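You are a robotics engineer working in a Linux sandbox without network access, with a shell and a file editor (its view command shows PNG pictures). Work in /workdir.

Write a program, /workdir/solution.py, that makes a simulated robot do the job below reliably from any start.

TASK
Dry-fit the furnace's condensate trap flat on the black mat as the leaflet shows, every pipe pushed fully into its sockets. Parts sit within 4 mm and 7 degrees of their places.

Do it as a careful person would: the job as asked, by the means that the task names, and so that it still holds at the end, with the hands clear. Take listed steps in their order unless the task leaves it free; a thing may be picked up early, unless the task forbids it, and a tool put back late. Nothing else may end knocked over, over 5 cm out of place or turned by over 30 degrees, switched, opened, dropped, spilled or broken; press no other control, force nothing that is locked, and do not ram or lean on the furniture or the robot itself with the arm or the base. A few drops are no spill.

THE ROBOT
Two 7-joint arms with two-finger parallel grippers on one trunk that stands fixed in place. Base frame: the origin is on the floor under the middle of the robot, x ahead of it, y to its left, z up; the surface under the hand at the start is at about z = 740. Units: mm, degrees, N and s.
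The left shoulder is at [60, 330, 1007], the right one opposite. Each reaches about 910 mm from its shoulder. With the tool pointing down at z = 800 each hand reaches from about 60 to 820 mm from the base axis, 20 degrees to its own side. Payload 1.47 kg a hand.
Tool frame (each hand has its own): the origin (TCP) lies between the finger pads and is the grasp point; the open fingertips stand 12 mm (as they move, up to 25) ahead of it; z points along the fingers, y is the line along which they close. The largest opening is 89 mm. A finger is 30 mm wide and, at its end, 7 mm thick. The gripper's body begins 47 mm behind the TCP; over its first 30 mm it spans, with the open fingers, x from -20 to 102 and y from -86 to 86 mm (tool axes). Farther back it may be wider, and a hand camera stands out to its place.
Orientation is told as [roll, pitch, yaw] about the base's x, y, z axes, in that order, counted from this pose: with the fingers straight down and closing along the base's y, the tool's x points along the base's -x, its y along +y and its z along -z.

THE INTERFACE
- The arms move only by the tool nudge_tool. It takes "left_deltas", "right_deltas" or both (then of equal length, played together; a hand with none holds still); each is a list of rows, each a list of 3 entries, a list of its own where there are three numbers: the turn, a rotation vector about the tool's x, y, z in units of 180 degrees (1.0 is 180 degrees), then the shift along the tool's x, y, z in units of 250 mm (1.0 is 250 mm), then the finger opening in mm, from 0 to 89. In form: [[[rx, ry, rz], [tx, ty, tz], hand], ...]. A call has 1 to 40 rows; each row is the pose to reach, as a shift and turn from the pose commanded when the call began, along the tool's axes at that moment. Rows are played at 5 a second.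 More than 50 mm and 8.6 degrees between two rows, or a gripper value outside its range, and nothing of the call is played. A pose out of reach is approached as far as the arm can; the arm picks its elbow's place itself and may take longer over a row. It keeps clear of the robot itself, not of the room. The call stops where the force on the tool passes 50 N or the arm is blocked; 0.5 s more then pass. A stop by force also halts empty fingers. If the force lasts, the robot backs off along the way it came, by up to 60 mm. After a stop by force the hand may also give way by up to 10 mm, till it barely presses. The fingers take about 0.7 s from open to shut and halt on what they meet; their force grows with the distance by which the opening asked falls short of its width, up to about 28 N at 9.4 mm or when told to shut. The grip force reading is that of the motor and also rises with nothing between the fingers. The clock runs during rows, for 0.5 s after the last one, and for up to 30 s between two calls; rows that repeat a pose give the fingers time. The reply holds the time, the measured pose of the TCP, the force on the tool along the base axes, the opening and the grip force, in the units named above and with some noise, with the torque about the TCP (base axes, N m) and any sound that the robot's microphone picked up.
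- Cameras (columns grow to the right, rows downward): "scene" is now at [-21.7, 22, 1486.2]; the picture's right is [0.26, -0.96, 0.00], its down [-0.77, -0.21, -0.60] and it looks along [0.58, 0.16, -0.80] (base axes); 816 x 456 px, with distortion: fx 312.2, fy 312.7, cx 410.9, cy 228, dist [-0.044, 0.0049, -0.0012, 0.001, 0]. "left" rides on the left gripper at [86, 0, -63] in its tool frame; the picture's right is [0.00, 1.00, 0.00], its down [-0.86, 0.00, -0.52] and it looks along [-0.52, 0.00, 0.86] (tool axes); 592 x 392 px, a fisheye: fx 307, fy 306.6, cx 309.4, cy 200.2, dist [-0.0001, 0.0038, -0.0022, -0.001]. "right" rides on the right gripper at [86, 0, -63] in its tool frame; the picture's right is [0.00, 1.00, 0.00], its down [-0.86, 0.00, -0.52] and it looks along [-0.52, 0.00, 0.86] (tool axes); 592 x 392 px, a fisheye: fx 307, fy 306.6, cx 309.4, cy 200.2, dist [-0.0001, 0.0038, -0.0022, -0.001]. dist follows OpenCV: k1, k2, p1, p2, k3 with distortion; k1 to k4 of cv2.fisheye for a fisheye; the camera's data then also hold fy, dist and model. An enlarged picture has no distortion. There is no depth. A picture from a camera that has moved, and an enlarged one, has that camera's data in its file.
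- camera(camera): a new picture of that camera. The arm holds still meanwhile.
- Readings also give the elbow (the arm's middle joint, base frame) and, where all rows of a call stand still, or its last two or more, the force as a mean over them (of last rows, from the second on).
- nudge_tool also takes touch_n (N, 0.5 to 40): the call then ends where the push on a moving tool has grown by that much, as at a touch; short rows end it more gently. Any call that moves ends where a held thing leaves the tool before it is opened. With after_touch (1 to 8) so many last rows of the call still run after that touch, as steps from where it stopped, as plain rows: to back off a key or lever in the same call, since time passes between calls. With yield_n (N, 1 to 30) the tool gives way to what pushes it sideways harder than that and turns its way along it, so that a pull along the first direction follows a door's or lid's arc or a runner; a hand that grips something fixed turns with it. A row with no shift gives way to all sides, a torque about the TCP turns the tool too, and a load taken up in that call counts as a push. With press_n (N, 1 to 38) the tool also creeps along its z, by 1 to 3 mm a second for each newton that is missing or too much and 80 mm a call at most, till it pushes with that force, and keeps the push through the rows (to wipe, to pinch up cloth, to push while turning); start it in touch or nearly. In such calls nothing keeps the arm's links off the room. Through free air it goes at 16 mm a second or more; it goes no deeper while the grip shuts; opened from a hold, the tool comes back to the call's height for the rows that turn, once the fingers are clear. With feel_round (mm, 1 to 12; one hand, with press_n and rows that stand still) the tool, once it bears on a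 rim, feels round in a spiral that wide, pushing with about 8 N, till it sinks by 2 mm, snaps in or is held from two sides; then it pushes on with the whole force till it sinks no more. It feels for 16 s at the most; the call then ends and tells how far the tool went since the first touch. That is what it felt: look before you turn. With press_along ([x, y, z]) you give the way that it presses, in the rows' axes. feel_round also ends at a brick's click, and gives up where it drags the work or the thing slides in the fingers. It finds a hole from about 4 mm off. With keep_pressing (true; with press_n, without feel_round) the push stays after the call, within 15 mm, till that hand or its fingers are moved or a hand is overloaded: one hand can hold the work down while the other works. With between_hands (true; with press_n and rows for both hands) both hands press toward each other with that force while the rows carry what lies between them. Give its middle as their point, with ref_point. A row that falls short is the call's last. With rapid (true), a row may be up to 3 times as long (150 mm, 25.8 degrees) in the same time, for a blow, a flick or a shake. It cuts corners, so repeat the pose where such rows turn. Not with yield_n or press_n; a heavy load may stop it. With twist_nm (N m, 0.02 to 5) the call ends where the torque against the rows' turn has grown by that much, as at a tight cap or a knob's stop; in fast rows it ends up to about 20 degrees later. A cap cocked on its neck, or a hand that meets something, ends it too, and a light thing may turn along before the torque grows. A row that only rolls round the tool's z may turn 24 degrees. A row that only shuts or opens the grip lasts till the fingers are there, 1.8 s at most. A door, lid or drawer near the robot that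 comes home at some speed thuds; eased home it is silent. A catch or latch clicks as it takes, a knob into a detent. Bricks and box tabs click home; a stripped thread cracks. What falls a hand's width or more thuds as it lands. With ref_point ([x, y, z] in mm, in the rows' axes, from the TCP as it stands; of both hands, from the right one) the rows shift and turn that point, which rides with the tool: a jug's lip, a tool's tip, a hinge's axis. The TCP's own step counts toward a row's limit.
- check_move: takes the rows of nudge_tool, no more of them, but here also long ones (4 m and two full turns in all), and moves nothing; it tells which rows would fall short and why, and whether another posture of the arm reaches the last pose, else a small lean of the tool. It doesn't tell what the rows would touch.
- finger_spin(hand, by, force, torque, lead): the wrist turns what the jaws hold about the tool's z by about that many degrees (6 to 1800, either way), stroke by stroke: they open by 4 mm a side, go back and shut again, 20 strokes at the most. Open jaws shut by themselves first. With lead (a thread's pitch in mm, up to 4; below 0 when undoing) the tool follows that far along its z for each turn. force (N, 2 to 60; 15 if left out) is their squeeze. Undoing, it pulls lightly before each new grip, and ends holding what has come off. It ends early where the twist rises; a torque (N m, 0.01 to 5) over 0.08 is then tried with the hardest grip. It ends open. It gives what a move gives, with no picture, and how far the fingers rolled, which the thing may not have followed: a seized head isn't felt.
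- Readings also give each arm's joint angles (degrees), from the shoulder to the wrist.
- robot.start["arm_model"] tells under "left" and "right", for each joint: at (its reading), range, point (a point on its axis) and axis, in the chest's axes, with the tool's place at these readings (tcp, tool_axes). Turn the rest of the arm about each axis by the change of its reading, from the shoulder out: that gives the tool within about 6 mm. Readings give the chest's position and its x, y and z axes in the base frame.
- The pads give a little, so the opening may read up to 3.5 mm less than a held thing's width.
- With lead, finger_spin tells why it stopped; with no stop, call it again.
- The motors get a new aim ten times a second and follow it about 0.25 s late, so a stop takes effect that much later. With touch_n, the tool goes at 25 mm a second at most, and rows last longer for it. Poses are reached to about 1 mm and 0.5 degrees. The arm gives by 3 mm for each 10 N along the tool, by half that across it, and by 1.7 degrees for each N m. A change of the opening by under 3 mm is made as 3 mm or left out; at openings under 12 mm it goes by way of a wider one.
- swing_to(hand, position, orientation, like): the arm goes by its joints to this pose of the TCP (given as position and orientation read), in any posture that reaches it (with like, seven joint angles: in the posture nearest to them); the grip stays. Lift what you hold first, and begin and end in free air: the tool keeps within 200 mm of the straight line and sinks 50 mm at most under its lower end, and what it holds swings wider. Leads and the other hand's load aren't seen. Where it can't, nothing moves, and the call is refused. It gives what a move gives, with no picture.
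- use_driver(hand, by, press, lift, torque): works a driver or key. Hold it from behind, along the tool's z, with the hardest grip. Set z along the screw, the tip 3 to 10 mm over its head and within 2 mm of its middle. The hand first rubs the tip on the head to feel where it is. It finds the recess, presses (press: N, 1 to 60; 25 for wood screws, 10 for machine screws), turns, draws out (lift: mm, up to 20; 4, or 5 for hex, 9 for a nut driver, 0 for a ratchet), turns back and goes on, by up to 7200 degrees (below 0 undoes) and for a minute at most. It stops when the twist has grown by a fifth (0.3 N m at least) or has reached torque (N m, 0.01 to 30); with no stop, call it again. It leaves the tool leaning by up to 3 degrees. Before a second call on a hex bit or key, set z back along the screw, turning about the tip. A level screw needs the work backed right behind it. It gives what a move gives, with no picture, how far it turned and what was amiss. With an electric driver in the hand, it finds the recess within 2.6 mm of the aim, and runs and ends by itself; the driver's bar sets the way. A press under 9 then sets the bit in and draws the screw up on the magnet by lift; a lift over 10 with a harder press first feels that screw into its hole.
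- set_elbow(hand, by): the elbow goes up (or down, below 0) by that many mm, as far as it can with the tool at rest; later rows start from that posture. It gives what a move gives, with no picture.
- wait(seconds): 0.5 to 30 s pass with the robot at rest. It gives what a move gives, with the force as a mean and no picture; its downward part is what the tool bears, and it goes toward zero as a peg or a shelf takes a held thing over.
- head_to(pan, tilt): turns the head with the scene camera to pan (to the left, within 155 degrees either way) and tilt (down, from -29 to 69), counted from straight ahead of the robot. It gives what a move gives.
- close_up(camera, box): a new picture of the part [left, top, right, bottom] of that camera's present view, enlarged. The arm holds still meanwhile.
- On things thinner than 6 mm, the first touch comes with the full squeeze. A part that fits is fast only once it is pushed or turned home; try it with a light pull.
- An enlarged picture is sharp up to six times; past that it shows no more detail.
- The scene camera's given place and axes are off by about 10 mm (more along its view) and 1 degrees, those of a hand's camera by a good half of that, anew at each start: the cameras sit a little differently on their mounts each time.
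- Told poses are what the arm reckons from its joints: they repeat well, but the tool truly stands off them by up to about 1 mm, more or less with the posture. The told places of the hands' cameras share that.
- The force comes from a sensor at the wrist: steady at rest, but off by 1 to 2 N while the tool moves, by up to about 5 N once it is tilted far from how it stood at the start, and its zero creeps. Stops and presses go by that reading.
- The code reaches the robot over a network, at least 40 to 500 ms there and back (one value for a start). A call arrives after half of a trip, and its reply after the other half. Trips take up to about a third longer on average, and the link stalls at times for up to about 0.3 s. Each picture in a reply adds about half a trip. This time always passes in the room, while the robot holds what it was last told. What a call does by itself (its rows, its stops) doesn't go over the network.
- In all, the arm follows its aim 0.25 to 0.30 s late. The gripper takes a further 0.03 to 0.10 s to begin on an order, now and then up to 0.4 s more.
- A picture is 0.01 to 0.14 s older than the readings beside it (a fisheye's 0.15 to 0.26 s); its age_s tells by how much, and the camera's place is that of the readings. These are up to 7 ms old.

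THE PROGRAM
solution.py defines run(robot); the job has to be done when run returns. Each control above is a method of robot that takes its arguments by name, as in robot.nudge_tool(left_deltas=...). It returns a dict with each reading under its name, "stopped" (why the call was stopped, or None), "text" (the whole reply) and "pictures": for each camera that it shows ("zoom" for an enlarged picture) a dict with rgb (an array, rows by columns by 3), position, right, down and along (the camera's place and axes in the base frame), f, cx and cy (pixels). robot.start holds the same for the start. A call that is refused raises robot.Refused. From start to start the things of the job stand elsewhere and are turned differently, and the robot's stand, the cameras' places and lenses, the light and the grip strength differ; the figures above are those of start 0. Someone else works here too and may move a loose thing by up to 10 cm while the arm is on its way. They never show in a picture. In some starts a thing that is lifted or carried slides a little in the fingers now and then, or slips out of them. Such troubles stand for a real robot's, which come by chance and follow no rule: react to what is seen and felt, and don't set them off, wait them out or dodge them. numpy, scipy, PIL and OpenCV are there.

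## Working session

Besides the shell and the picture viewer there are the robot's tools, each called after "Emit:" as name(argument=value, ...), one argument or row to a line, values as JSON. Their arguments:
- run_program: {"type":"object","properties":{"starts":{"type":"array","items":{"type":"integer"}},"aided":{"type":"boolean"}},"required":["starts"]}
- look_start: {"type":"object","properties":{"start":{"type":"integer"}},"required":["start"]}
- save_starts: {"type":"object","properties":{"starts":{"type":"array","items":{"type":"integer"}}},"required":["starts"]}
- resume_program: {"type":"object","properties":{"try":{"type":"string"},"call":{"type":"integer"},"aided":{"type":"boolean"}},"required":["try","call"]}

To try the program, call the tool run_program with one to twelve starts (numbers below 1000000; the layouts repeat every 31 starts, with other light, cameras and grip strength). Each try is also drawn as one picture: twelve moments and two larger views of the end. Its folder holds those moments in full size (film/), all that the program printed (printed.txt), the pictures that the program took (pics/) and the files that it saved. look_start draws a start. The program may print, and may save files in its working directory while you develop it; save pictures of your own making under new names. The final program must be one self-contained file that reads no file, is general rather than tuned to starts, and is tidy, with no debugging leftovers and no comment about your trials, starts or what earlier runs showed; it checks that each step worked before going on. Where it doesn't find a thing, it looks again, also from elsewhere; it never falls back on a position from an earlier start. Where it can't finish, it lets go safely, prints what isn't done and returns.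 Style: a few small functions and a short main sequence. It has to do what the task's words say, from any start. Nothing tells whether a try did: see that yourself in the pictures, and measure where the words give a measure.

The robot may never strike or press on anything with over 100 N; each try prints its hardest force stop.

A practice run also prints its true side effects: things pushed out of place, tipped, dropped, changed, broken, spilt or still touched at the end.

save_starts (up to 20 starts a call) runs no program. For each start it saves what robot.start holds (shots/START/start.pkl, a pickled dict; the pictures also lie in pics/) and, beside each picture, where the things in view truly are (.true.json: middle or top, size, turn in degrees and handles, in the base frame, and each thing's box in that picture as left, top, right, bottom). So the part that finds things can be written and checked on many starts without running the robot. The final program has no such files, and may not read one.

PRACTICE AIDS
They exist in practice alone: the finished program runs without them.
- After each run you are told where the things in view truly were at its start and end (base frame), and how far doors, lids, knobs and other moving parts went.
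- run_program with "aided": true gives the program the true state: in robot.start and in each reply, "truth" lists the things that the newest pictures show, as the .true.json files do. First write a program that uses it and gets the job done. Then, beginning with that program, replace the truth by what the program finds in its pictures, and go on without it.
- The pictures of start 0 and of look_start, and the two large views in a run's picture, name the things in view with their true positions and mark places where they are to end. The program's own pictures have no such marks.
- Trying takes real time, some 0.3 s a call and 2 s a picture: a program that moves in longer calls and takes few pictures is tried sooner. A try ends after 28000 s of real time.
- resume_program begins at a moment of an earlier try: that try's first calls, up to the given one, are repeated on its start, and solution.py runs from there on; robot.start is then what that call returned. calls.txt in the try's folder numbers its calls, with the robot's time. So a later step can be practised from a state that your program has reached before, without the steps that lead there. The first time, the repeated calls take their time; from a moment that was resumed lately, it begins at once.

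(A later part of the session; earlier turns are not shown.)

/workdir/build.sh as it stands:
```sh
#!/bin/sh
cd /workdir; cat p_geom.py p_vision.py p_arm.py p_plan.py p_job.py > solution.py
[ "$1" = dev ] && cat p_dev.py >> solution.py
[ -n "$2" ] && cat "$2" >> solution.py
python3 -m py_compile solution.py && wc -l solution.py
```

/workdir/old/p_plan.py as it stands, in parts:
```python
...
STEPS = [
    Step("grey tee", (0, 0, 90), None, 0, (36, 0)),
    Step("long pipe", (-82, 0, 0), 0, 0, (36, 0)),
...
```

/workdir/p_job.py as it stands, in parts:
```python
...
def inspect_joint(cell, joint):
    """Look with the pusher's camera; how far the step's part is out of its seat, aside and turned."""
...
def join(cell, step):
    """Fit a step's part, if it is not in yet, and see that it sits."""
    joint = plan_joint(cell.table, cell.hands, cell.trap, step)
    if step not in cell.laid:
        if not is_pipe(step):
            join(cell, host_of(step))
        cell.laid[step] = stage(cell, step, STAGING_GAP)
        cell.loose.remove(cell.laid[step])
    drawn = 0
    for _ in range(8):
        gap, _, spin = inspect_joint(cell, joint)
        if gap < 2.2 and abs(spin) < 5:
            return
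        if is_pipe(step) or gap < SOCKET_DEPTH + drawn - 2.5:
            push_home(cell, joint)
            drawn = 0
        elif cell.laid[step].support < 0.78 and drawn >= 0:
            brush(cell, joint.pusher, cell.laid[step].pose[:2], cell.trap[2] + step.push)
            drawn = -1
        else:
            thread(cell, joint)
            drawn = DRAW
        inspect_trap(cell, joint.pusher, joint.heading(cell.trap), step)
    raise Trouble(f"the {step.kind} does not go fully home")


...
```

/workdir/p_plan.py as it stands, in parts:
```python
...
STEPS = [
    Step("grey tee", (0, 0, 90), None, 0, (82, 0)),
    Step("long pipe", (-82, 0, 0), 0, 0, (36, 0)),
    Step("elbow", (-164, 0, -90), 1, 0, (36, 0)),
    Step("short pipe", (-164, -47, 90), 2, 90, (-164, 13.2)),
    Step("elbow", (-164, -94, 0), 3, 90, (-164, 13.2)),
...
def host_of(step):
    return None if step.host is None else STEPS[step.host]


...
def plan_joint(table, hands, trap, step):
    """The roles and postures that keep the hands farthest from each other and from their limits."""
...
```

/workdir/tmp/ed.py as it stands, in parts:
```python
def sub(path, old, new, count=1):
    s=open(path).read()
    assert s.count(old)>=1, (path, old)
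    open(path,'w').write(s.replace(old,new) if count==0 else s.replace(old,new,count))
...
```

```bash
cd /workdir && cat tmp/ed.py && python3 - <<'E'
import sys;sys.path.insert(0,'tmp')
from ed import *
sub('p_plan.py','None, 0, (82, 0)),','None, 0, (36, 0)),')
sub('p_job.py','''        joint = plan_joint(cell.table, cell.hands, cell.trap, step)
        inspect_joint(cell, joint)
        if host_of(step):''','''        joint = plan_joint(cell.table, cell.hands, cell.trap, step if host_of(step) else STEPS[1])._replace(step=step)
        inspect_joint(cell, joint)
        if host_of(step):''')
E
./build.sh dev; cat tmp/mock.py | head -150; ls runs | tail -15
```

```text
def sub(path, old, new, count=1):
    s=open(path).read()
    assert s.count(old)>=1, (path, old)
    open(path,'w').write(s.replace(old,new) if count==0 else s.replace(old,new,count))
def between(path, a, b, new):
    s=open(path).read();i=s.index(a);j=s.index(b,i) if b else len(s)
    open(path,'w').write(s[:i]+new+s[j:])
1468 solution.py
"""offline mock: python3 mock.py SEED [trouble probability]; logs in tmp/mock/SEED"""
import sys,os,pickle,numpy as np,cv2
seed=int(sys.argv[1]);PT=float(sys.argv[2]) if len(sys.argv)>2 else 0
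os.makedirs(f'/workdir/tmp/mock/{seed}',exist_ok=True);os.chdir(f'/workdir/tmp/mock/{seed}')
exec(compile(open('/workdir/solution.py').read(),'/workdir/solution.py','exec'))
rng=np.random.default_rng(seed)
COL={'white':(225,225,220),'grey':(130,130,130),'orange':(220,120,60),'red':(225,225,220),'blue':(225,225,220)}
class Mock:
    class Refused(Exception): pass
    def __init__(s):
        s.edge=rng.uniform(280,430);s.foot=np.array([s.edge+rng.uniform(345,480),rng.uniform(-100,260),rng.uniform(-20,20)])
        s.parts=[];s.t=0
        for st in STEPS:
            for _ in range(9999):
                y=rng.uniform(130,560) if 'pipe' in st.kind else rng.uniform(-475,250)
                far=230 if st.kind in('long pipe','medium pipe') else 420
                p=Part(st.kind,np.array([s.edge+rng.uniform(55,far),y,rng.uniform(-180,180)]));P=np.vstack(p.pieces())
                if P[:,0].min()>s.edge+12 and s.leaf(P).min()>25 and min(np.hypot(p.pose[0]-60,p.pose[1]-330*k) for k in(1,-1))<805 and all(s.dist(p,o)>22 for o in s.parts): break
            s.parts.append(p);p.group=[p];p.inside=False
        s.H={h:dict(p=np.array([400.,300*k,1000]),R=tool_axes([0,0,0,0,0]),o=89.,held=None,F=np.zeros(3),m=np.r_[rng.normal(0,4,2),rng.normal(0,6),rng.normal(0,.4,3)]) for h,k in(('left',1),('right',-1))}
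        s.start=s.reply()
    def dense(s,p):
        out=[]
        for q in p.pieces():
            c=cv2.convexHull(q[:,:2].astype(np.float32))[:,0];c=np.vstack([c,c[:1]]);e=np.r_[0,np.cumsum(np.linalg.norm(np.diff(c,axis=0),axis=1))];a=np.arange(0,e[-1],1.)
            out.append(np.c_[np.interp(a,e,c[:,0]),np.interp(a,e,c[:,1])])
        return np.vstack(out)
    def dist(s,a,b):
        if np.linalg.norm(a.pose[:2]-b.pose[:2])>200: return 99
        return np.linalg.norm(s.dense(a)[::3,None]-s.dense(b)[::3],axis=2).min() if not overlap(a,b) else 0
    def leaf(s,P):
        q=transform(invert(s.foot),P);d=-q[:,0]+0.5*(P[:,2]-740);return np.where(P[:,2]>1010,99,np.maximum(d,np.abs(q[:,1])-210))
    def reply(s,stopped=None):
        r={'time_s':round(s.t,1),'stopped':stopped,'text':stopped or ''}
        for h,H in s.H.items():
            r.update({h+'_position':H['p'].round(1).tolist(),h+'_orientation':Rotation.from_matrix(H['R']@DOWN).as_euler('xyz',degrees=True).round(1).tolist(),h+'_wrist_force':H['F'].round(1).tolist(),h+'_moment':[0,0,0],h+'_opening':round(H['o'],1),h+'_gripper_force':28 if H['held'] else 0,h+'_joint angles':[0]*7})
        return r
    def swing_to(s,hand,position,orientation,like=None):
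        s.H[hand].update(p=np.array(position,float),R=turn('xyz',orientation)@DOWN);s.t+=3;return s.reply()
    def wait(s,seconds): s.t+=seconds;return s.reply()
    def flat(s,H): return np.r_[H['p'][:2],bearing(H['R'][:,1])+90]
    def shove(s,p,D):
        for q in p.group: q.pose=compose(D,q.pose)
    def stop(s,q,O):
        if O['p'][2]>790 or q is s.parts[0]: return
        trap=compose(s.parts[0].pose,invert(np.array(STEPS[0].place,float)))
        for st in STEPS:
            if st.kind==q.kind:
                o=offset(trap,st,q)
                if -8<o[0]<0 and abs(o[1])<5: q.pose=q.pose+np.r_[o[0]*unit(trap[2]+st.push),0]
                if abs(o[0])<9 and abs(o[1])<5 and not is_pipe(st):
                    h=host_of(st);u=min((u for u in s.parts if u.kind==h.kind),key=lambda u:np.linalg.norm(u.pose[:2]-seated(trap,h).pose[:2]))
                    u.pose=u.pose+np.r_[max(offset(trap,h,u)[0]-max(o[0],0),0)*unit(trap[2]+st.push),0]
    def nudge_tool(s,touch_n=None,**k):
        h=list(k)[0].split('_')[0];rows=k[h+'_deltas'];H=s.H[h];O=s.H['left' if h=='right' else 'right'];p0,R0=H['p'].copy(),H['R'].copy();assert 1<=len(rows)<=40;s.t+=0.7
        for r,t,o in rows:
            assert 0<=o<=89;R=R0@Rotation.from_rotvec(np.array(r)*np.pi).as_matrix();p=p0+R0@np.array(t)*250
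            assert np.linalg.norm(p-H['p'])<50.5 and Rotation.from_matrix(H['R'].T@R).magnitude()<np.radians(8.7),'row too long'
            a=s.flat(H);s.t+=0.2 if not touch_n else max(.2,np.linalg.norm(p-H['p'])/25);z0=H['p'][2];H['p'],H['R']=p,R;b=s.flat(H)
            B=p+BODY@R.T;hand=Hand(None,s.reply(),h);ps=hand.pose()
            if s.leaf(B).min()<0: log('MOCK leaflet hit',h,ps)
            if hand.slack(ps)<0 or abs(hand.twist(ps))>165: log('MOCK out of reach',h,ps)
            if np.linalg.norm(B[:,None]-(O['p']+BODY@O['R'].T),axis=2).min()<6 or np.linalg.norm(p-O['p'])<72: log('MOCK hands close',h,ps)
            if H['held'] and o<H['o']:
                s.shove(H['held'],compose(b,invert(a)));s.stop(H['held'],O)
                if p[2]>800 and rng.random()<PT/25:
                    q=H['held'];q.pose=q.pose+np.r_[rng.normal(0,15,2),rng.normal(0,20)];H['held']=None;H['o']=o;s.free(q);log('MOCK slip out',q.kind);return s.reply('the held thing left the tool')
                continue
            if H['held']: s.free(H['held'],False)
            H['held']=None;low=p[2]<790
            if z0>850>=p[2] and rng.random()<PT/2:
                q=min(s.parts,key=lambda q:np.linalg.norm(q.pose[:2]-p[:2]))
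                if len(q.group)==1 and all(s.dist(q,u)>1 for u in s.parts if u is not q): q.pose=q.pose+np.r_[rng.uniform(30,100)*unit(rng.uniform(0,360)),rng.normal(0,20)];s.free(q);log('MOCK moved',q.kind)
            spot=p[:2]-R[:2,2]*(p[2]-755)/R[2,2];loc=invert(np.r_[spot,b[2]])
            for q in sorted(s.parts,key=lambda q:("pipe" in q.kind,np.linalg.norm(q.pose[:2]-spot))) if low else ():
                P=transform(loc,s.dense(q));P=P[np.abs(P[:,0])<14]
                if not len(P): continue
                lo,hi=P[:,1].min(),P[:,1].max()
                if touch_n and z0>=790 and ((np.abs(P[:,1])>H['o']/2)&(np.abs(P[:,1])<H['o']/2+7)).any():
                    H['p'][2]=797;log('MOCK landed on',q.kind);return s.reply('touch')
                if o<hi-lo and -H['o']/2-1<lo and hi<H['o']/2+1 and hi-lo>15 and o<H['o']:
                    H['held']=q;H['o']=hi-lo-1;s.shove(q,np.r_[-(lo+hi)/2*unit(b[2]+90),0]);break
            if not H['held']: H['o']=o
            H['F']=np.zeros(3)
        return s.reply()
    def free(s,q,fix=True):
        for _ in range(200 if fix else 0):
            P=np.vstack(q.pieces())
            if P[:,0].min()>s.edge+8 and s.leaf(P).min()>15 and all(s.dist(q,u)>1 for u in s.parts if u is not q): return
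            q.pose=q.pose+np.r_[rng.normal(0,8,2)+0.03*(np.array([s.edge+200,0])-q.pose[:2]),0]
    def camera(s,camera):
        H=s.H[camera];R=H['R'];s.t+=.4
        pic=dict(position=H['p']+R@CAMERA,right=R@[0,1,0],down=R@[-.857,0,-.515],along=R@[-.515,0,.857],f=307,fy=306.6,cx=309.4,cy=200.2,dist=[0,0,0,0],rgb=np.zeros((392,592,3),np.uint8))
        v=View(pic,H['m']);im=np.full((392*2,592*2,3),(150,130,100),np.uint8)
        def poly(P,col):
            c,r=v.pixels(v.flatten(P,740),740);cv2.fillPoly(im,[np.round((np.c_[c,r]*2+.5)*16).astype(np.int32)],col,cv2.LINE_AA,4)
        def loop(C): return np.vstack([np.linspace(a,b,60) for a,b in zip(C,np.roll(C,-1,0))])
        poly(loop(np.array([(s.edge,-600,740),(1100,-600,740),(1100,720,740),(s.edge,720,740)],float)),(55,55,56))
        top=min(265,v.eye[2]-740-30);poly(loop(transform(s.foot,[(0,-210,740),(0,210,740),(top/2,210,740+top),(top/2,-210,740+top)])),(200,200,200))
        T=[]
        for q in sorted(s.parts,key=lambda q:-v.slant(q.pose[:2])):
            k=KINDS[q.kind];q.fitted=any(overlap(q,u) for u in s.parts if u is not q)
            if v.slant(q.pose[:2])>65: continue
            for P,col in [(P,COL[k.colour]) for P in q.pieces()]+([(transform(q.pose,barrel(0,-7,7,13))+(0,0,q.height()),{'red':(200,85,78),'blue':(80,110,190)}[k.colour])] if k.colour in('red','blue') else []):
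                c=hull(v,P)[0];c=loop(c)[::12];poly(np.c_[c,np.full(len(c),AXIS_Z)],col)
            T.append(q)
        pic['rgb']=np.clip(cv2.resize(im,(592,392),interpolation=cv2.INTER_AREA)+rng.normal(0,2,(392,592,3)),0,255).astype(np.uint8);s.view=v
        return {'pictures':{camera:pic},'truth':T,'text':''}
robot=Mock()
def _tpart(q): p=q.at(q.pose);p.raw={'centre':[0,0,757],'tilt':0};return p
def faces_open_end(view,cap):
    t=[q for q in robot.parts if q.kind=='cap'][0];return (view.eye[:2]-t.pose[:2])@unit(t.pose[2])<0
run(robot)
G=robot.parts[0];trap=compose(G.pose,invert(np.array(STEPS[0].place,float)));E=[]
for st in STEPS:
    w=seated(trap,st);q=min((q for q in robot.parts if q.kind==st.kind),key=lambda q:np.linalg.norm(q.pose[:2]-w.pose[:2]));tw=KINDS[q.kind].twin
    E.append(np.linalg.norm(q.pose[:2]-w.pose[:2])<3 and abs((q.pose[2]-w.pose[2]+tw/2)%tw-tw/2)<7)
L=open('log.txt').read()
builtins.print('MOCK',seed,'OK' if all(E) else 'FAIL',sum(E),'t%.0f'%robot.t,'edge %.0f'%robot.edge,robot.foot,{k:L.count(k) for k in('leaflet hit','out of reach','hands close','landed','slip out','moved','TROUBLE','SEARCH',' carry') if k in L})
021_start2
021_start4
021_start5
021_start7
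022_start0
023_start1
023_start10
023_start12
023_start2
023_start3
023_start4
023_start6
023_start7
023_start8
023_start9
```

```bash
cd /workdir && export OMP_NUM_THREADS=1 && (timeout 560 python3 tmp/mock.py 3 > tmp/mock3.out 2>&1 &) ; timeout 560 python3 tmp/mock.py 5 0.1 > tmp/mock5.out 2>&1; sleep 5; tail -5 tmp/mock3.out tmp/mock5.out; grep "TROUBLE\|SEARCH\|INSPECT\|BRUSH\|UNCOVER\|MOCK" tmp/mock/3/log.txt tmp/mock/5/log.txt | cut -c1-200 | head -50
```

```text
tmp/mock/3/log.txt:[786 t1510] INSPECT {0: 0.2, 4: 0.1, 8: 0.1, 11: 0.6, 12: 0.1, 13: 0.1}
tmp/mock/5/log.txt:[254 t502] MOCK moved medium pipe
tmp/mock/5/log.txt:[780 t1499] INSPECT {0: 0.1, 4: 0.2, 8: 0.2, 11: 0.2, 12: 0.1, 13: 0.1}tail: option used in invalid context -- 5
```

```bash
cd /workdir && cat tmp/mock3.out tmp/mock5.out
```

```text
MOCK 3 OK 14 t1516 edge 293 [669.8 188.5   3.3] {' carry': 17}
MOCK 5 OK 14 t1505 edge 401 [854.8  85.5  -8.6] {'moved': 1, ' carry': 15}
```

Emit:
run_program(
  starts=[0,1,3,5,7,8,9,11,12,13,14,15],
  aided=true,
)

```text
start 0: the program ran to its end; ended at 1994 s after 929 calls; force stops 0; side effects: none; picture: runs/024_start0/film.png
truly, at the start (base frame, mm): grey trap tee middle [636.0, 286.0, 757.0], turned 149.0 degrees; long drain pipe middle [488.0, 540.0, 753.0], turned -74.0 degrees; trap elbow middle [432.0, -38.0, 757.0], turned -34.0 degrees; short drain pipe middle [546.0, 312.0, 753.0], turned -110.0 degrees; trap elbow middle [721.0, -213.0, 757.0], turned 0.0 degrees; medium drain pipe middle [445.0, 324.0, 753.0], turned -71.0 degrees; white trap tee middle [507.0, 176.0, 757.0], turned 109.0 degrees; medium drain pipe middle [408.0, 413.0, 753.0], turned -96.0 degrees; short drain pipe middle [590.0, 421.0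, 753.0], turned -113.0 degrees; hose barb middle [406.0, -135.0, 757.0], turned -69.0 degrees; short drain pipe middle [620.0, 515.0, 753.0], turned -74.0 degrees; cleanout cap middle [753.0, -73.0, 757.0], turned -111.0 degrees; short drain pipe middle [717.0, 351.0, 753.0], turned -16.0 degrees; threaded adapter middle [546.0, -125.0, 757.0], turned -66.0 degrees
truly, at the end (base frame, mm): grey trap tee middle [545.0, 61.0, 757.0], turned 94.0 degrees; long drain pipe middle [464.0, 47.0, 756.0], turned -87.0 degrees; trap elbow middle [392.0, 32.0, 757.0], turned -86.0 degrees; short drain pipe middle [385.0, -5.0, 756.0], turned -176.0 degrees; trap elbow middle [397.0, -42.0, 757.0], turned 4.0 degrees; medium drain pipe middle [450.0, -48.0, 756.0], turned -86.0 degrees; white trap tee middle [513.0, -53.0, 757.0], turned -86.0 degrees; medium drain pipe middle [574.0, -39.0, 755.0], turned -85.0 degrees; short drain pipe middle [543.0, 100.0, 756.0], turned -176.0 degrees; hose barb middle [518.0, -125.0, 757.0], turned 118.0 degrees; short drain pipe middle [593.0, 55.0, 756.0], turned -86.0 degrees; cleanout cap middle [616.0, 56.0, 757.0], turned -86.0 degrees; short drain pipe middle [516.0, -90.0, 756.0], turned 6.0 degrees; threaded adapter middle [540.0, 134.0, 757.0], turned 94.0 degrees

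start 1: the program ran to its end; ended at 1854 s after 906 calls; force stops 0; side effects: none; picture: runs/024_start1/film.png
truly, at the start (base frame, mm): grey trap tee middle [493.0, -104.0, 757.0], turned 136.0 degrees; long drain pipe middle [452.0, 472.0, 753.0], turned -73.0 degrees; trap elbow middle [455.0, 15.0, 757.0], turned 121.0 degrees; short drain pipe middle [524.0, 268.0, 753.0], turned -96.0 degrees; trap elbow middle [398.0, -343.0, 757.0], turned -157.0 degrees; medium drain pipe middle [480.0, 398.0, 753.0], turned -75.0 degrees; white trap tee middle [577.0, -451.0, 757.0], turned -130.0 degrees; medium drain pipe middle [430.0, 273.0, 753.0], turned -95.0 degrees; short drain pipe middle [619.0, 355.0, 753.0], turned -101.0 degrees; hose barb middle [518.0, -301.0, 757.0], turned -85.0 degrees; short drain pipe middle [714.0, 435.0, 753.0], turned -56.0 degrees; cleanout cap middle [588.0, -232.0, 757.0], turned -70.0 degrees; short drain pipe middle [704.0, 235.0, 753.0], turned 12.0 degrees; threaded adapter middle [590.0, -321.0, 757.0], turned -60.0 degrees; leaflet middle [773.0, -31.0, 873.0], turned -89.0 degrees
truly, at the end (base frame, mm): grey trap tee middle [546.0, 56.0, 757.0], turned 89.0 degrees; long drain pipe middle [463.0, 47.0, 756.0], turned -91.0 degrees; trap elbow middle [391.0, 38.0, 757.0], turned -91.0 degrees; short drain pipe middle [379.0, 1.0, 756.0], turned 177.0 degrees; trap elbow middle [388.0, -37.0, 757.0], turned -1.0 degrees; medium drain pipe middle [566.0, -49.0, 755.0], turned 88.0 degrees; white trap tee middle [503.0, -58.0, 757.0], turned -91.0 degrees; medium drain pipe middle [440.0, -47.0, 756.0], turned -90.0 degrees; short drain pipe middle [546.0, 93.0, 756.0], turned 179.0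 degrees; hose barb middle [502.0, -130.0, 757.0], turned 88.0 degrees; short drain pipe middle [592.0, 45.0, 756.0], turned -91.0 degrees; cleanout cap middle [616.0, 44.0, 757.0], turned -91.0 degrees; short drain pipe middle [502.0, -95.0, 756.0], turned 179.0 degrees; threaded adapter middle [547.0, 128.0, 757.0], turned 85.0 degrees

start 3: the program ran to its end; ended at 1794 s after 863 calls; force stops 0; side effects: none; picture: runs/024_start3/film.png
truly, at the start (base frame, mm): grey trap tee middle [735.0, 57.0, 757.0], turned -12.0 degrees; long drain pipe middle [598.0, 527.0, 753.0], turned -106.0 degrees; trap elbow middle [537.0, 133.0, 757.0], turned 16.0 degrees; short drain pipe middle [715.0, 355.0, 753.0], turned -111.0 degrees; trap elbow middle [649.0, -34.0, 757.0], turned -104.0 degrees; medium drain pipe middle [494.0, 402.0, 753.0], turned -64.0 degrees; white trap tee middle [618.0, -392.0, 757.0], turned -155.0 degrees; medium drain pipe middle [618.0, 286.0, 753.0], turned -64.0 degrees; short drain pipe middle [713.0, 422.0, 753.0], turned -92.0 degrees; hose barb middle [626.0, -191.0, 757.0], turned -70.0 degrees; short drain pipe middle [609.0, 424.0, 753.0], turned -109.0 degrees; cleanout cap middle [809.0, -64.0, 757.0], turned -125.0 degrees; short drain pipe middle [722.0, 277.0, 753.0], turned 18.0 degrees; threaded adapter middle [830.0, -201.0, 757.0], turned -77.0 degrees
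truly, at the end (base frame, mm): grey trap tee middle [644.0, 56.0, 757.0], turned 91.0 degrees; long drain pipe middle [562.0, 45.0, 756.0], turned -89.0 degrees; trap elbow middle [490.0, 33.0, 757.0], turned -89.0 degrees; short drain pipe middle [607.0, -96.0, 756.0], turned -179.0 degrees; trap elbow middle [492.0, -42.0, 757.0], turned 1.0 degrees; medium drain pipe middle [670.0, -48.0, 755.0], turned -89.0 degrees; white trap tee middle [607.0, -59.0, 757.0], turned -89.0 degrees; medium drain pipe middle [544.0, -51.0, 756.0], turned -88.0 degrees; short drain pipe middle [691.0, 48.0, 756.0], turned -89.0 degrees; hose barb middle [608.0, -131.0, 757.0], turned 105.0 degrees; short drain pipe middle [643.0, 94.0, 756.0], turned -178.0 degrees; cleanout cap middle [714.0, 48.0, 757.0], turned -88.0 degrees; short drain pipe middle [481.0, -5.0, 756.0], turned -172.0 degrees; threaded adapter middle [642.0, 128.0, 757.0], turned 97.0 degrees

start 5: the program ran to its end; ended at 1891 s after 899 calls; force stops 0; side effects: none; picture: runs/024_start5/film.png
truly, at the start (base frame, mm): grey trap tee middle [662.0, 73.0, 757.0], turned -61.0 degrees; long drain pipe middle [377.0, 459.0, 753.0], turned -76.0 degrees; trap elbow middle [388.0, -36.0, 757.0], turned 102.0 degrees; short drain pipe middle [489.0, 176.0, 753.0], turned -68.0 degrees; trap elbow middle [405.0, -402.0, 757.0], turned -175.0 degrees; medium drain pipe middle [448.0, 360.0, 753.0], turned -98.0 degrees; white trap tee middle [522.0, 56.0, 757.0], turned 134.0 degrees; medium drain pipe middle [426.0, 281.0, 753.0], turned -108.0 degrees; short drain pipe middle [547.0, 258.0, 753.0], turned -74.0 degrees; hose barb middle [431.0, -202.0, 757.0], turned -76.0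 degrees; short drain pipe middle [637.0, 423.0, 753.0], turned -111.0 degrees; cleanout cap middle [613.0, -175.0, 757.0], turned -55.0 degrees; short drain pipe middle [548.0, 349.0, 753.0], turned -26.0 degrees; threaded adapter middle [603.0, -327.0, 757.0], turned -94.0 degrees
truly, at the end (base frame, mm): grey trap tee middle [517.0, 52.0, 757.0], turned 92.0 degrees; long drain pipe middle [435.0, 39.0, 756.0], turned -88.0 degrees; trap elbow middle [364.0, 26.0, 757.0], turned -87.0 degrees; short drain pipe middle [356.0, -12.0, 756.0], turned -176.0 degrees; trap elbow middle [368.0, -49.0, 757.0], turned 2.0 degrees; medium drain pipe middle [547.0, -52.0, 755.0], turned -89.0 degrees; white trap tee middle [484.0, -63.0, 757.0], turned -88.0 degrees; medium drain pipe middle [421.0, -56.0, 756.0], turned -87.0 degrees; short drain pipe middle [485.0, -101.0, 756.0], turned -178.0 degrees; hose barb middle [486.0, -136.0, 757.0], turned 92.0 degrees; short drain pipe middle [565.0, 44.0, 756.0], turned -88.0 degrees; cleanout cap middle [588.0, 45.0, 757.0], turned -88.0 degrees; short drain pipe middle [516.0, 90.0, 756.0], turned 10.0 degrees; threaded adapter middle [515.0, 124.0, 757.0], turned 88.0 degrees

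start 7: the program ran to its end; ended at 2043 s after 1003 calls; force stops 0; side effects: none; picture: runs/024_start7/film.png
truly, at the start (base frame, mm): grey trap tee middle [636.0, 218.0, 757.0], turned -120.0 degrees; long drain pipe middle [597.0, 553.0, 753.0], turned -100.0 degrees; trap elbow middle [645.0, 108.0, 757.0], turned -24.0 degrees; short drain pipe middle [729.0, 277.0, 753.0], turned -86.0 degrees; trap elbow middle [560.0, -313.0, 757.0], turned 170.0 degrees; medium drain pipe middle [554.0, 466.0, 753.0], turned -107.0 degrees; white trap tee middle [636.0, -10.0, 757.0], turned 31.0 degrees; medium drain pipe middle [526.0, 333.0, 753.0], turned -112.0 degrees; short drain pipe middle [670.0, 402.0, 753.0], turned -125.0 degrees; hose barb middle [663.0, -226.0, 757.0], turned -87.0 degrees; short drain pipe middle [833.0, 529.0, 753.0], turned -76.0 degrees; cleanout cap middle [768.0, -6.0, 757.0], turned -106.0 degrees; short drain pipe middle [794.0, 370.0, 753.0], turned -20.0 degrees; threaded adapter middle [653.0, -111.0, 757.0], turned -63.0 degrees
truly, at the end (base frame, mm): grey trap tee middle [636.0, 54.0, 757.0], turned 90.0 degrees; long drain pipe middle [554.0, 45.0, 756.0], turned -90.0 degrees; trap elbow middle [482.0, 35.0, 757.0], turned -89.0 degrees; short drain pipe middle [472.0, -3.0, 756.0], turned -180.0 degrees; trap elbow middle [482.0, -40.0, 757.0], turned 0.0 degrees; medium drain pipe middle [660.0, -49.0, 755.0], turned -90.0 degrees; white trap tee middle [597.0, -58.0, 757.0], turned -90.0 degrees; medium drain pipe middle [534.0, -49.0, 756.0], turned -89.0 degrees; short drain pipe middle [636.0, 92.0, 756.0], turned 179.0 degrees; hose barb middle [597.0, -131.0, 757.0], turned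 83.0 degrees; short drain pipe middle [684.0, 45.0, 756.0], turned -88.0 degrees; cleanout cap middle [707.0, 46.0, 757.0], turned -89.0 degrees; short drain pipe middle [597.0, -96.0, 756.0], turned 0.0 degrees; threaded adapter middle [637.0, 126.0, 757.0], turned 84.0 degrees

start 8: the program ran to its end; ended at 1908 s after 961 calls; force stops 0; side effects: none; picture: runs/024_start8/film.png
truly, at the start (base frame, mm): grey trap tee middle [614.0, 145.0, 757.0], turned -56.0 degrees; long drain pipe middle [475.0, 451.0, 753.0], turned -112.0 degrees; trap elbow middle [468.0, -4.0, 757.0], turned -25.0 degrees; short drain pipe middle [544.0, 280.0, 753.0], turned -115.0 degrees; trap elbow middle [482.0, -119.0, 757.0], turned 141.0 degrees; medium drain pipe middle [514.0, 363.0, 753.0], turned -58.0 degrees; white trap tee middle [656.0, 19.0, 757.0], turned -131.0 degrees; medium drain pipe middle [419.0, 179.0, 753.0], turned -79.0 degrees; short drain pipe middle [612.0, 355.0, 753.0], turned -63.0 degrees; hose barb middle [432.0, -274.0, 757.0], turned -92.0 degrees; short drain pipe middle [732.0, 409.0, 753.0], turned -75.0 degrees; cleanout cap middle [564.0, -221.0, 757.0], turned -64.0 degrees; short drain pipe middle [644.0, 260.0, 753.0], turned 9.0 degrees; threaded adapter middle [732.0, -333.0, 757.0], turned -99.0 degrees
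truly, at the end (base frame, mm): grey trap tee middle [541.0, 52.0, 757.0], turned 89.0 degrees; long drain pipe middle [459.0, 43.0, 756.0], turned -91.0 degrees; trap elbow middle [383.0, -40.0, 757.0], turned -2.0 degrees; short drain pipe middle [375.0, -2.0, 756.0], turned 178.0 degrees; trap elbow middle [386.0, 35.0, 757.0], turned -2.0 degrees; medium drain pipe middle [562.0, -54.0, 755.0], turned -92.0 degrees; white trap tee middle [497.0, -62.0, 757.0], turned -92.0 degrees; medium drain pipe middle [436.0, -51.0, 756.0], turned -91.0 degrees; short drain pipe middle [542.0, 90.0, 756.0], turned -1.0 degrees; hose barb middle [496.0, -135.0, 757.0], turned 86.0 degrees; short drain pipe middle [588.0, 41.0, 756.0], turned -91.0 degrees; cleanout cap middle [611.0, 41.0, 757.0], turned -91.0 degrees; short drain pipe middle [496.0, -99.0, 756.0], turned 179.0 degrees; threaded adapter middle [542.0, 124.0, 757.0], turned 88.0 degrees

start 9: the program ran to its end; ended at 1811 s after 937 calls; force stops 0; side effects: none; picture: runs/024_start9/film.png
truly, at the start (base frame, mm): grey trap tee middle [587.0, 241.0, 757.0], turned -143.0 degrees; long drain pipe middle [657.0, 533.0, 753.0], turned -98.0 degrees; trap elbow middle [507.0, -124.0, 757.0], turned 114.0 degrees; short drain pipe middle [697.0, 281.0, 753.0], turned -110.0 degrees; trap elbow middle [596.0, -366.0, 757.0], turned 45.0 degrees; medium drain pipe middle [527.0, 403.0, 753.0], turned -98.0 degrees; white trap tee middle [689.0, 6.0, 757.0], turned 78.0 degrees; medium drain pipe middle [576.0, 329.0, 753.0], turned -82.0 degrees; short drain pipe middle [706.0, 344.0, 753.0], turned -65.0 degrees; hose barb middle [626.0, -233.0, 757.0], turned -121.0 degrees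; short drain pipe middle [672.0, 412.0, 753.0], turned -82.0 degrees; cleanout cap middle [770.0, -162.0, 757.0], turned -113.0 degrees; short drain pipe middle [809.0, 345.0, 753.0], turned 34.0 degrees; threaded adapter middle [719.0, -297.0, 757.0], turned -109.0 degrees
truly, at the end (base frame, mm): grey trap tee middle [649.0, 58.0, 757.0], turned 93.0 degrees; long drain pipe middle [567.0, 45.0, 756.0], turned -88.0 degrees; trap elbow middle [494.0, 34.0, 757.0], turned -89.0 degrees; short drain pipe middle [485.0, -4.0, 756.0], turned -178.0 degrees; trap elbow middle [496.0, -41.0, 757.0], turned 2.0 degrees; medium drain pipe middle [675.0, -42.0, 755.0], turned -87.0 degrees; white trap tee middle [611.0, -54.0, 757.0], turned -87.0 degrees; medium drain pipe middle [549.0, -48.0, 756.0], turned -86.0 degrees; short drain pipe middle [613.0, -92.0, 756.0], turned -177.0 degrees; hose barb middle [615.0, -127.0, 757.0], turned 101.0 degrees; short drain pipe middle [696.0, 51.0, 756.0], turned -87.0 degrees; cleanout cap middle [720.0, 52.0, 757.0], turned -87.0 degrees; short drain pipe middle [646.0, 97.0, 756.0], turned -174.0 degrees; threaded adapter middle [643.0, 131.0, 757.0], turned 114.0 degrees

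start 11: the program ran to its end; ended at 1812 s after 928 calls; force stops 0; side effects: none; picture: runs/024_start11/film.png
truly, at the start (base frame, mm): grey trap tee middle [683.0, 31.0, 757.0], turned 69.0 degrees; long drain pipe middle [479.0, 364.0, 753.0], turned -88.0 degrees; trap elbow middle [717.0, -139.0, 757.0], turned -153.0 degrees; short drain pipe middle [652.0, 165.0, 753.0], turned -52.0 degrees; trap elbow middle [603.0, -278.0, 757.0], turned 91.0 degrees; medium drain pipe middle [550.0, 311.0, 753.0], turned -88.0 degrees; white trap tee middle [481.0, -62.0, 757.0], turned -138.0 degrees; medium drain pipe middle [555.0, 207.0, 753.0], turned -114.0 degrees; short drain pipe middle [648.0, 273.0, 753.0], turned -81.0 degrees; hose barb middle [496.0, -327.0, 757.0], turned -123.0 degrees; short drain pipe middle [671.0, 398.0, 753.0], turned -110.0 degrees; cleanout cap middle [747.0, -245.0, 757.0], turned -94.0 degrees; short drain pipe middle [774.0, 153.0, 753.0], turned 14.0 degrees; threaded adapter middle [637.0, -404.0, 757.0], turned -112.0 degrees
truly, at the end (base frame, mm): grey trap tee middle [595.0, 60.0, 757.0], turned 92.0 degrees; long drain pipe middle [513.0, 47.0, 756.0], turned -88.0 degrees; trap elbow middle [441.0, 35.0, 757.0], turned -88.0 degrees; short drain pipe middle [432.0, -3.0, 756.0], turned 1.0 degrees; trap elbow middle [443.0, -40.0, 757.0], turned 1.0 degrees; medium drain pipe middle [621.0, -43.0, 755.0], turned -88.0 degrees; white trap tee middle [558.0, -55.0, 757.0], turned -88.0 degrees; medium drain pipe middle [496.0, -48.0, 756.0], turned -87.0 degrees; short drain pipe middle [594.0, 98.0, 756.0], turned -179.0 degrees; hose barb middle [561.0, -128.0, 757.0], turned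 97.0 degrees; short drain pipe middle [642.0, 52.0, 756.0], turned -88.0 degrees; cleanout cap middle [665.0, 53.0, 757.0], turned -88.0 degrees; short drain pipe middle [560.0, -93.0, 756.0], turned 2.0 degrees; threaded adapter middle [593.0, 132.0, 757.0], turned 87.0 degrees

start 12: the program ran to its end; ended at 1815 s after 949 calls; force stops 0; side effects: none; picture: runs/024_start12/film.png
truly, at the start (base frame, mm): grey trap tee middle [683.0, 51.0, 757.0], turned -161.0 degrees; long drain pipe middle [533.0, 410.0, 753.0], turned -83.0 degrees; trap elbow middle [565.0, -458.0, 757.0], turned 111.0 degrees; short drain pipe middle [697.0, 253.0, 753.0], turned -107.0 degrees; trap elbow middle [726.0, -125.0, 757.0], turned 52.0 degrees; medium drain pipe middle [548.0, 350.0, 753.0], turned -92.0 degrees; white trap tee middle [591.0, -160.0, 757.0], turned 8.0 degrees; medium drain pipe middle [582.0, 288.0, 753.0], turned -87.0 degrees; short drain pipe middle [686.0, 312.0, 753.0], turned -88.0 degrees; hose barb middle [625.0, -369.0, 757.0], turned -116.0 degrees; short drain pipe middle [792.0, 422.0, 753.0], turned -64.0 degrees; cleanout cap middle [778.0, -260.0, 757.0], turned -115.0 degrees; short drain pipe middle [753.0, 339.0, 753.0], turned 7.0 degrees; threaded adapter middle [671.0, -267.0, 757.0], turned -67.0 degrees
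truly, at the end (base frame, mm): grey trap tee middle [640.0, 58.0, 757.0], turned 91.0 degrees; long drain pipe middle [558.0, 45.0, 756.0], turned -88.0 degrees; trap elbow middle [487.0, -42.0, 757.0], turned 1.0 degrees; short drain pipe middle [477.0, -5.0, 756.0], turned -179.0 degrees; trap elbow middle [486.0, 33.0, 757.0], turned -88.0 degrees; medium drain pipe middle [665.0, -45.0, 755.0], turned -88.0 degrees; white trap tee middle [603.0, -57.0, 757.0], turned -88.0 degrees; medium drain pipe middle [540.0, -50.0, 756.0], turned -87.0 degrees; short drain pipe middle [604.0, -94.0, 756.0], turned -177.0 degrees; hose barb middle [606.0, -130.0, 757.0], turned 102.0 degrees; short drain pipe middle [687.0, 49.0, 756.0], turned -89.0 degrees; cleanout cap middle [710.0, 49.0, 757.0], turned -89.0 degrees; short drain pipe middle [639.0, 95.0, 756.0], turned 5.0 degrees; threaded adapter middle [638.0, 129.0, 757.0], turned 87.0 degrees

start 13: the program ran to its end; ended at 1738 s after 930 calls; force stops 0; side effects: none; picture: runs/024_start13/film.png
truly, at the start (base frame, mm): grey trap tee middle [644.0, 139.0, 757.0], turned -47.0 degrees; long drain pipe middle [438.0, 560.0, 753.0], turned -79.0 degrees; trap elbow middle [492.0, -62.0, 757.0], turned 8.0 degrees; short drain pipe middle [506.0, 381.0, 753.0], turned -120.0 degrees; trap elbow middle [709.0, -25.0, 757.0], turned 46.0 degrees; medium drain pipe middle [420.0, 480.0, 753.0], turned -124.0 degrees; white trap tee middle [524.0, 135.0, 757.0], turned 134.0 degrees; medium drain pipe middle [442.0, 307.0, 753.0], turned -76.0 degrees; short drain pipe middle [623.0, 437.0, 753.0], turned -125.0 degrees; hose barb middle [488.0, -248.0, 757.0], turned -52.0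 degrees; short drain pipe middle [611.0, 503.0, 753.0], turned -91.0 degrees; cleanout cap middle [670.0, -162.0, 757.0], turned -124.0 degrees; short drain pipe middle [681.0, 341.0, 753.0], turned 33.0 degrees; threaded adapter middle [589.0, -243.0, 757.0], turned -88.0 degrees
truly, at the end (base frame, mm): grey trap tee middle [544.0, 50.0, 757.0], turned 93.0 degrees; long drain pipe middle [462.0, 37.0, 756.0], turned -87.0 degrees; trap elbow middle [390.0, 24.0, 757.0], turned -88.0 degrees; short drain pipe middle [381.0, -13.0, 756.0], turned -178.0 degrees; trap elbow middle [392.0, -51.0, 757.0], turned 2.0 degrees; medium drain pipe middle [571.0, -53.0, 755.0], turned 92.0 degrees; white trap tee middle [509.0, -65.0, 757.0], turned -88.0 degrees; medium drain pipe middle [445.0, -58.0, 756.0], turned -87.0 degrees; short drain pipe middle [542.0, 88.0, 756.0], turned -178.0 degrees; hose barb middle [512.0, -138.0, 757.0], turned -89.0 degrees; short drain pipe middle [591.0, 43.0, 756.0], turned -87.0 degrees; cleanout cap middle [614.0, 44.0, 757.0], turned -87.0 degrees; short drain pipe middle [510.0, -103.0, 756.0], turned -178.0 degrees; threaded adapter middle [541.0, 123.0, 757.0], turned 88.0 degrees

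start 14: the program ran to its end; ended at 3067 s after 1435 calls; force stops 0; side effects: none; picture: runs/024_start14/film.png
truly, at the start (base frame, mm): grey trap tee middle [587.0, 56.0, 757.0], turned -96.0 degrees; long drain pipe middle [417.0, 380.0, 753.0], turned -93.0 degrees; trap elbow middle [478.0, 83.0, 757.0], turned 140.0 degrees; short drain pipe middle [499.0, 165.0, 753.0], turned -104.0 degrees; trap elbow middle [602.0, -146.0, 757.0], turned 103.0 degrees; medium drain pipe middle [422.0, 298.0, 753.0], turned -91.0 degrees; white trap tee middle [594.0, -28.0, 757.0], turned 114.0 degrees; medium drain pipe middle [360.0, 233.0, 753.0], turned -112.0 degrees; short drain pipe middle [558.0, 273.0, 753.0], turned -79.0 degrees; hose barb middle [449.0, -328.0, 757.0], turned -54.0 degrees; short drain pipe middle [609.0, 411.0, 753.0], turned -89.0 degrees; cleanout cap middle [526.0, -162.0, 757.0], turned -54.0 degrees; short drain pipe middle [614.0, 173.0, 753.0], turned 7.0 degrees; threaded adapter middle [539.0, -260.0, 757.0], turned -91.0 degrees
truly, at the end (base frame, mm): grey trap tee middle [519.0, 64.0, 757.0], turned 91.0 degrees; long drain pipe middle [437.0, 54.0, 756.0], turned -90.0 degrees; trap elbow middle [361.0, -30.0, 757.0], turned 1.0 degrees; short drain pipe middle [352.0, 8.0, 756.0], turned 178.0 degrees; trap elbow middle [363.0, 45.0, 757.0], turned -92.0 degrees; medium drain pipe middle [541.0, -36.0, 755.0], turned -90.0 degrees; white trap tee middle [477.0, -46.0, 757.0], turned -90.0 degrees; medium drain pipe middle [414.0, -38.0, 756.0], turned -88.0 degrees; short drain pipe middle [519.0, 103.0, 756.0], turned -178.0 degrees; hose barb middle [478.0, -149.0, 756.0], turned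 -29.0 degrees; short drain pipe middle [566.0, 55.0, 756.0], turned -89.0 degrees; cleanout cap middle [590.0, 55.0, 757.0], turned -89.0 degrees; short drain pipe middle [477.0, -85.0, 756.0], turned 145.0 degrees; threaded adapter middle [517.0, 137.0, 757.0], turned 92.0 degrees
Not done: the barb is not to be seen. Still to fit: barb.

start 15: the program ran to its end; ended at 5272 s after 2604 calls; force stops 0; side effects: none; picture: runs/024_start15/film.png
truly, at the start (base frame, mm): grey trap tee middle [492.0, 213.0, 757.0], turned 115.0 degrees; long drain pipe middle [516.0, 530.0, 753.0], turned -96.0 degrees; trap elbow middle [513.0, -97.0, 757.0], turned -4.0 degrees; short drain pipe middle [631.0, 248.0, 753.0], turned -91.0 degrees; trap elbow middle [459.0, -262.0, 757.0], turned -106.0 degrees; medium drain pipe middle [475.0, 444.0, 753.0], turned -55.0 degrees; white trap tee middle [470.0, 5.0, 757.0], turned 71.0 degrees; medium drain pipe middle [487.0, 319.0, 753.0], turned -93.0 degrees; short drain pipe middle [619.0, 326.0, 753.0], turned -63.0 degrees; hose barb middle [556.0, -333.0, 757.0], turned -98.0 degrees; short drain pipe middle [583.0, 463.0, 753.0], turned -90.0 degrees; cleanout cap middle [636.0, -99.0, 757.0], turned -129.0 degrees; short drain pipe middle [769.0, 344.0, 753.0], turned 17.0 degrees; threaded adapter middle [612.0, -297.0, 757.0], turned -86.0 degrees
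truly, at the end (base frame, mm): grey trap tee middle [541.0, 58.0, 757.0], turned 89.0 degrees; long drain pipe middle [457.0, 52.0, 756.0], turned -94.0 degrees; trap elbow middle [378.0, 49.0, 757.0], turned -97.0 degrees; short drain pipe middle [364.0, 13.0, 756.0], turned 173.0 degrees; trap elbow middle [370.0, -26.0, 757.0], turned -5.0 degrees; medium drain pipe middle [558.0, -51.0, 755.0], turned -97.0 degrees; white trap tee middle [484.0, -53.0, 757.0], turned -95.0 degrees; medium drain pipe middle [422.0, -39.0, 756.0], turned -94.0 degrees; short drain pipe middle [480.0, -100.0, 755.0], turned 175.0 degrees; hose barb middle [475.0, -158.0, 756.0], turned -157.0 degrees; short drain pipe middle [588.0, 48.0, 756.0], turned -89.0 degrees; cleanout cap middle [612.0, 48.0, 757.0], turned -89.0 degrees; short drain pipe middle [541.0, 96.0, 756.0], turned -164.0 degrees; threaded adapter middle [540.0, 130.0, 757.0], turned 113.0 degrees
Not done: the barb does not go fully home. Still to fit: barb.
```

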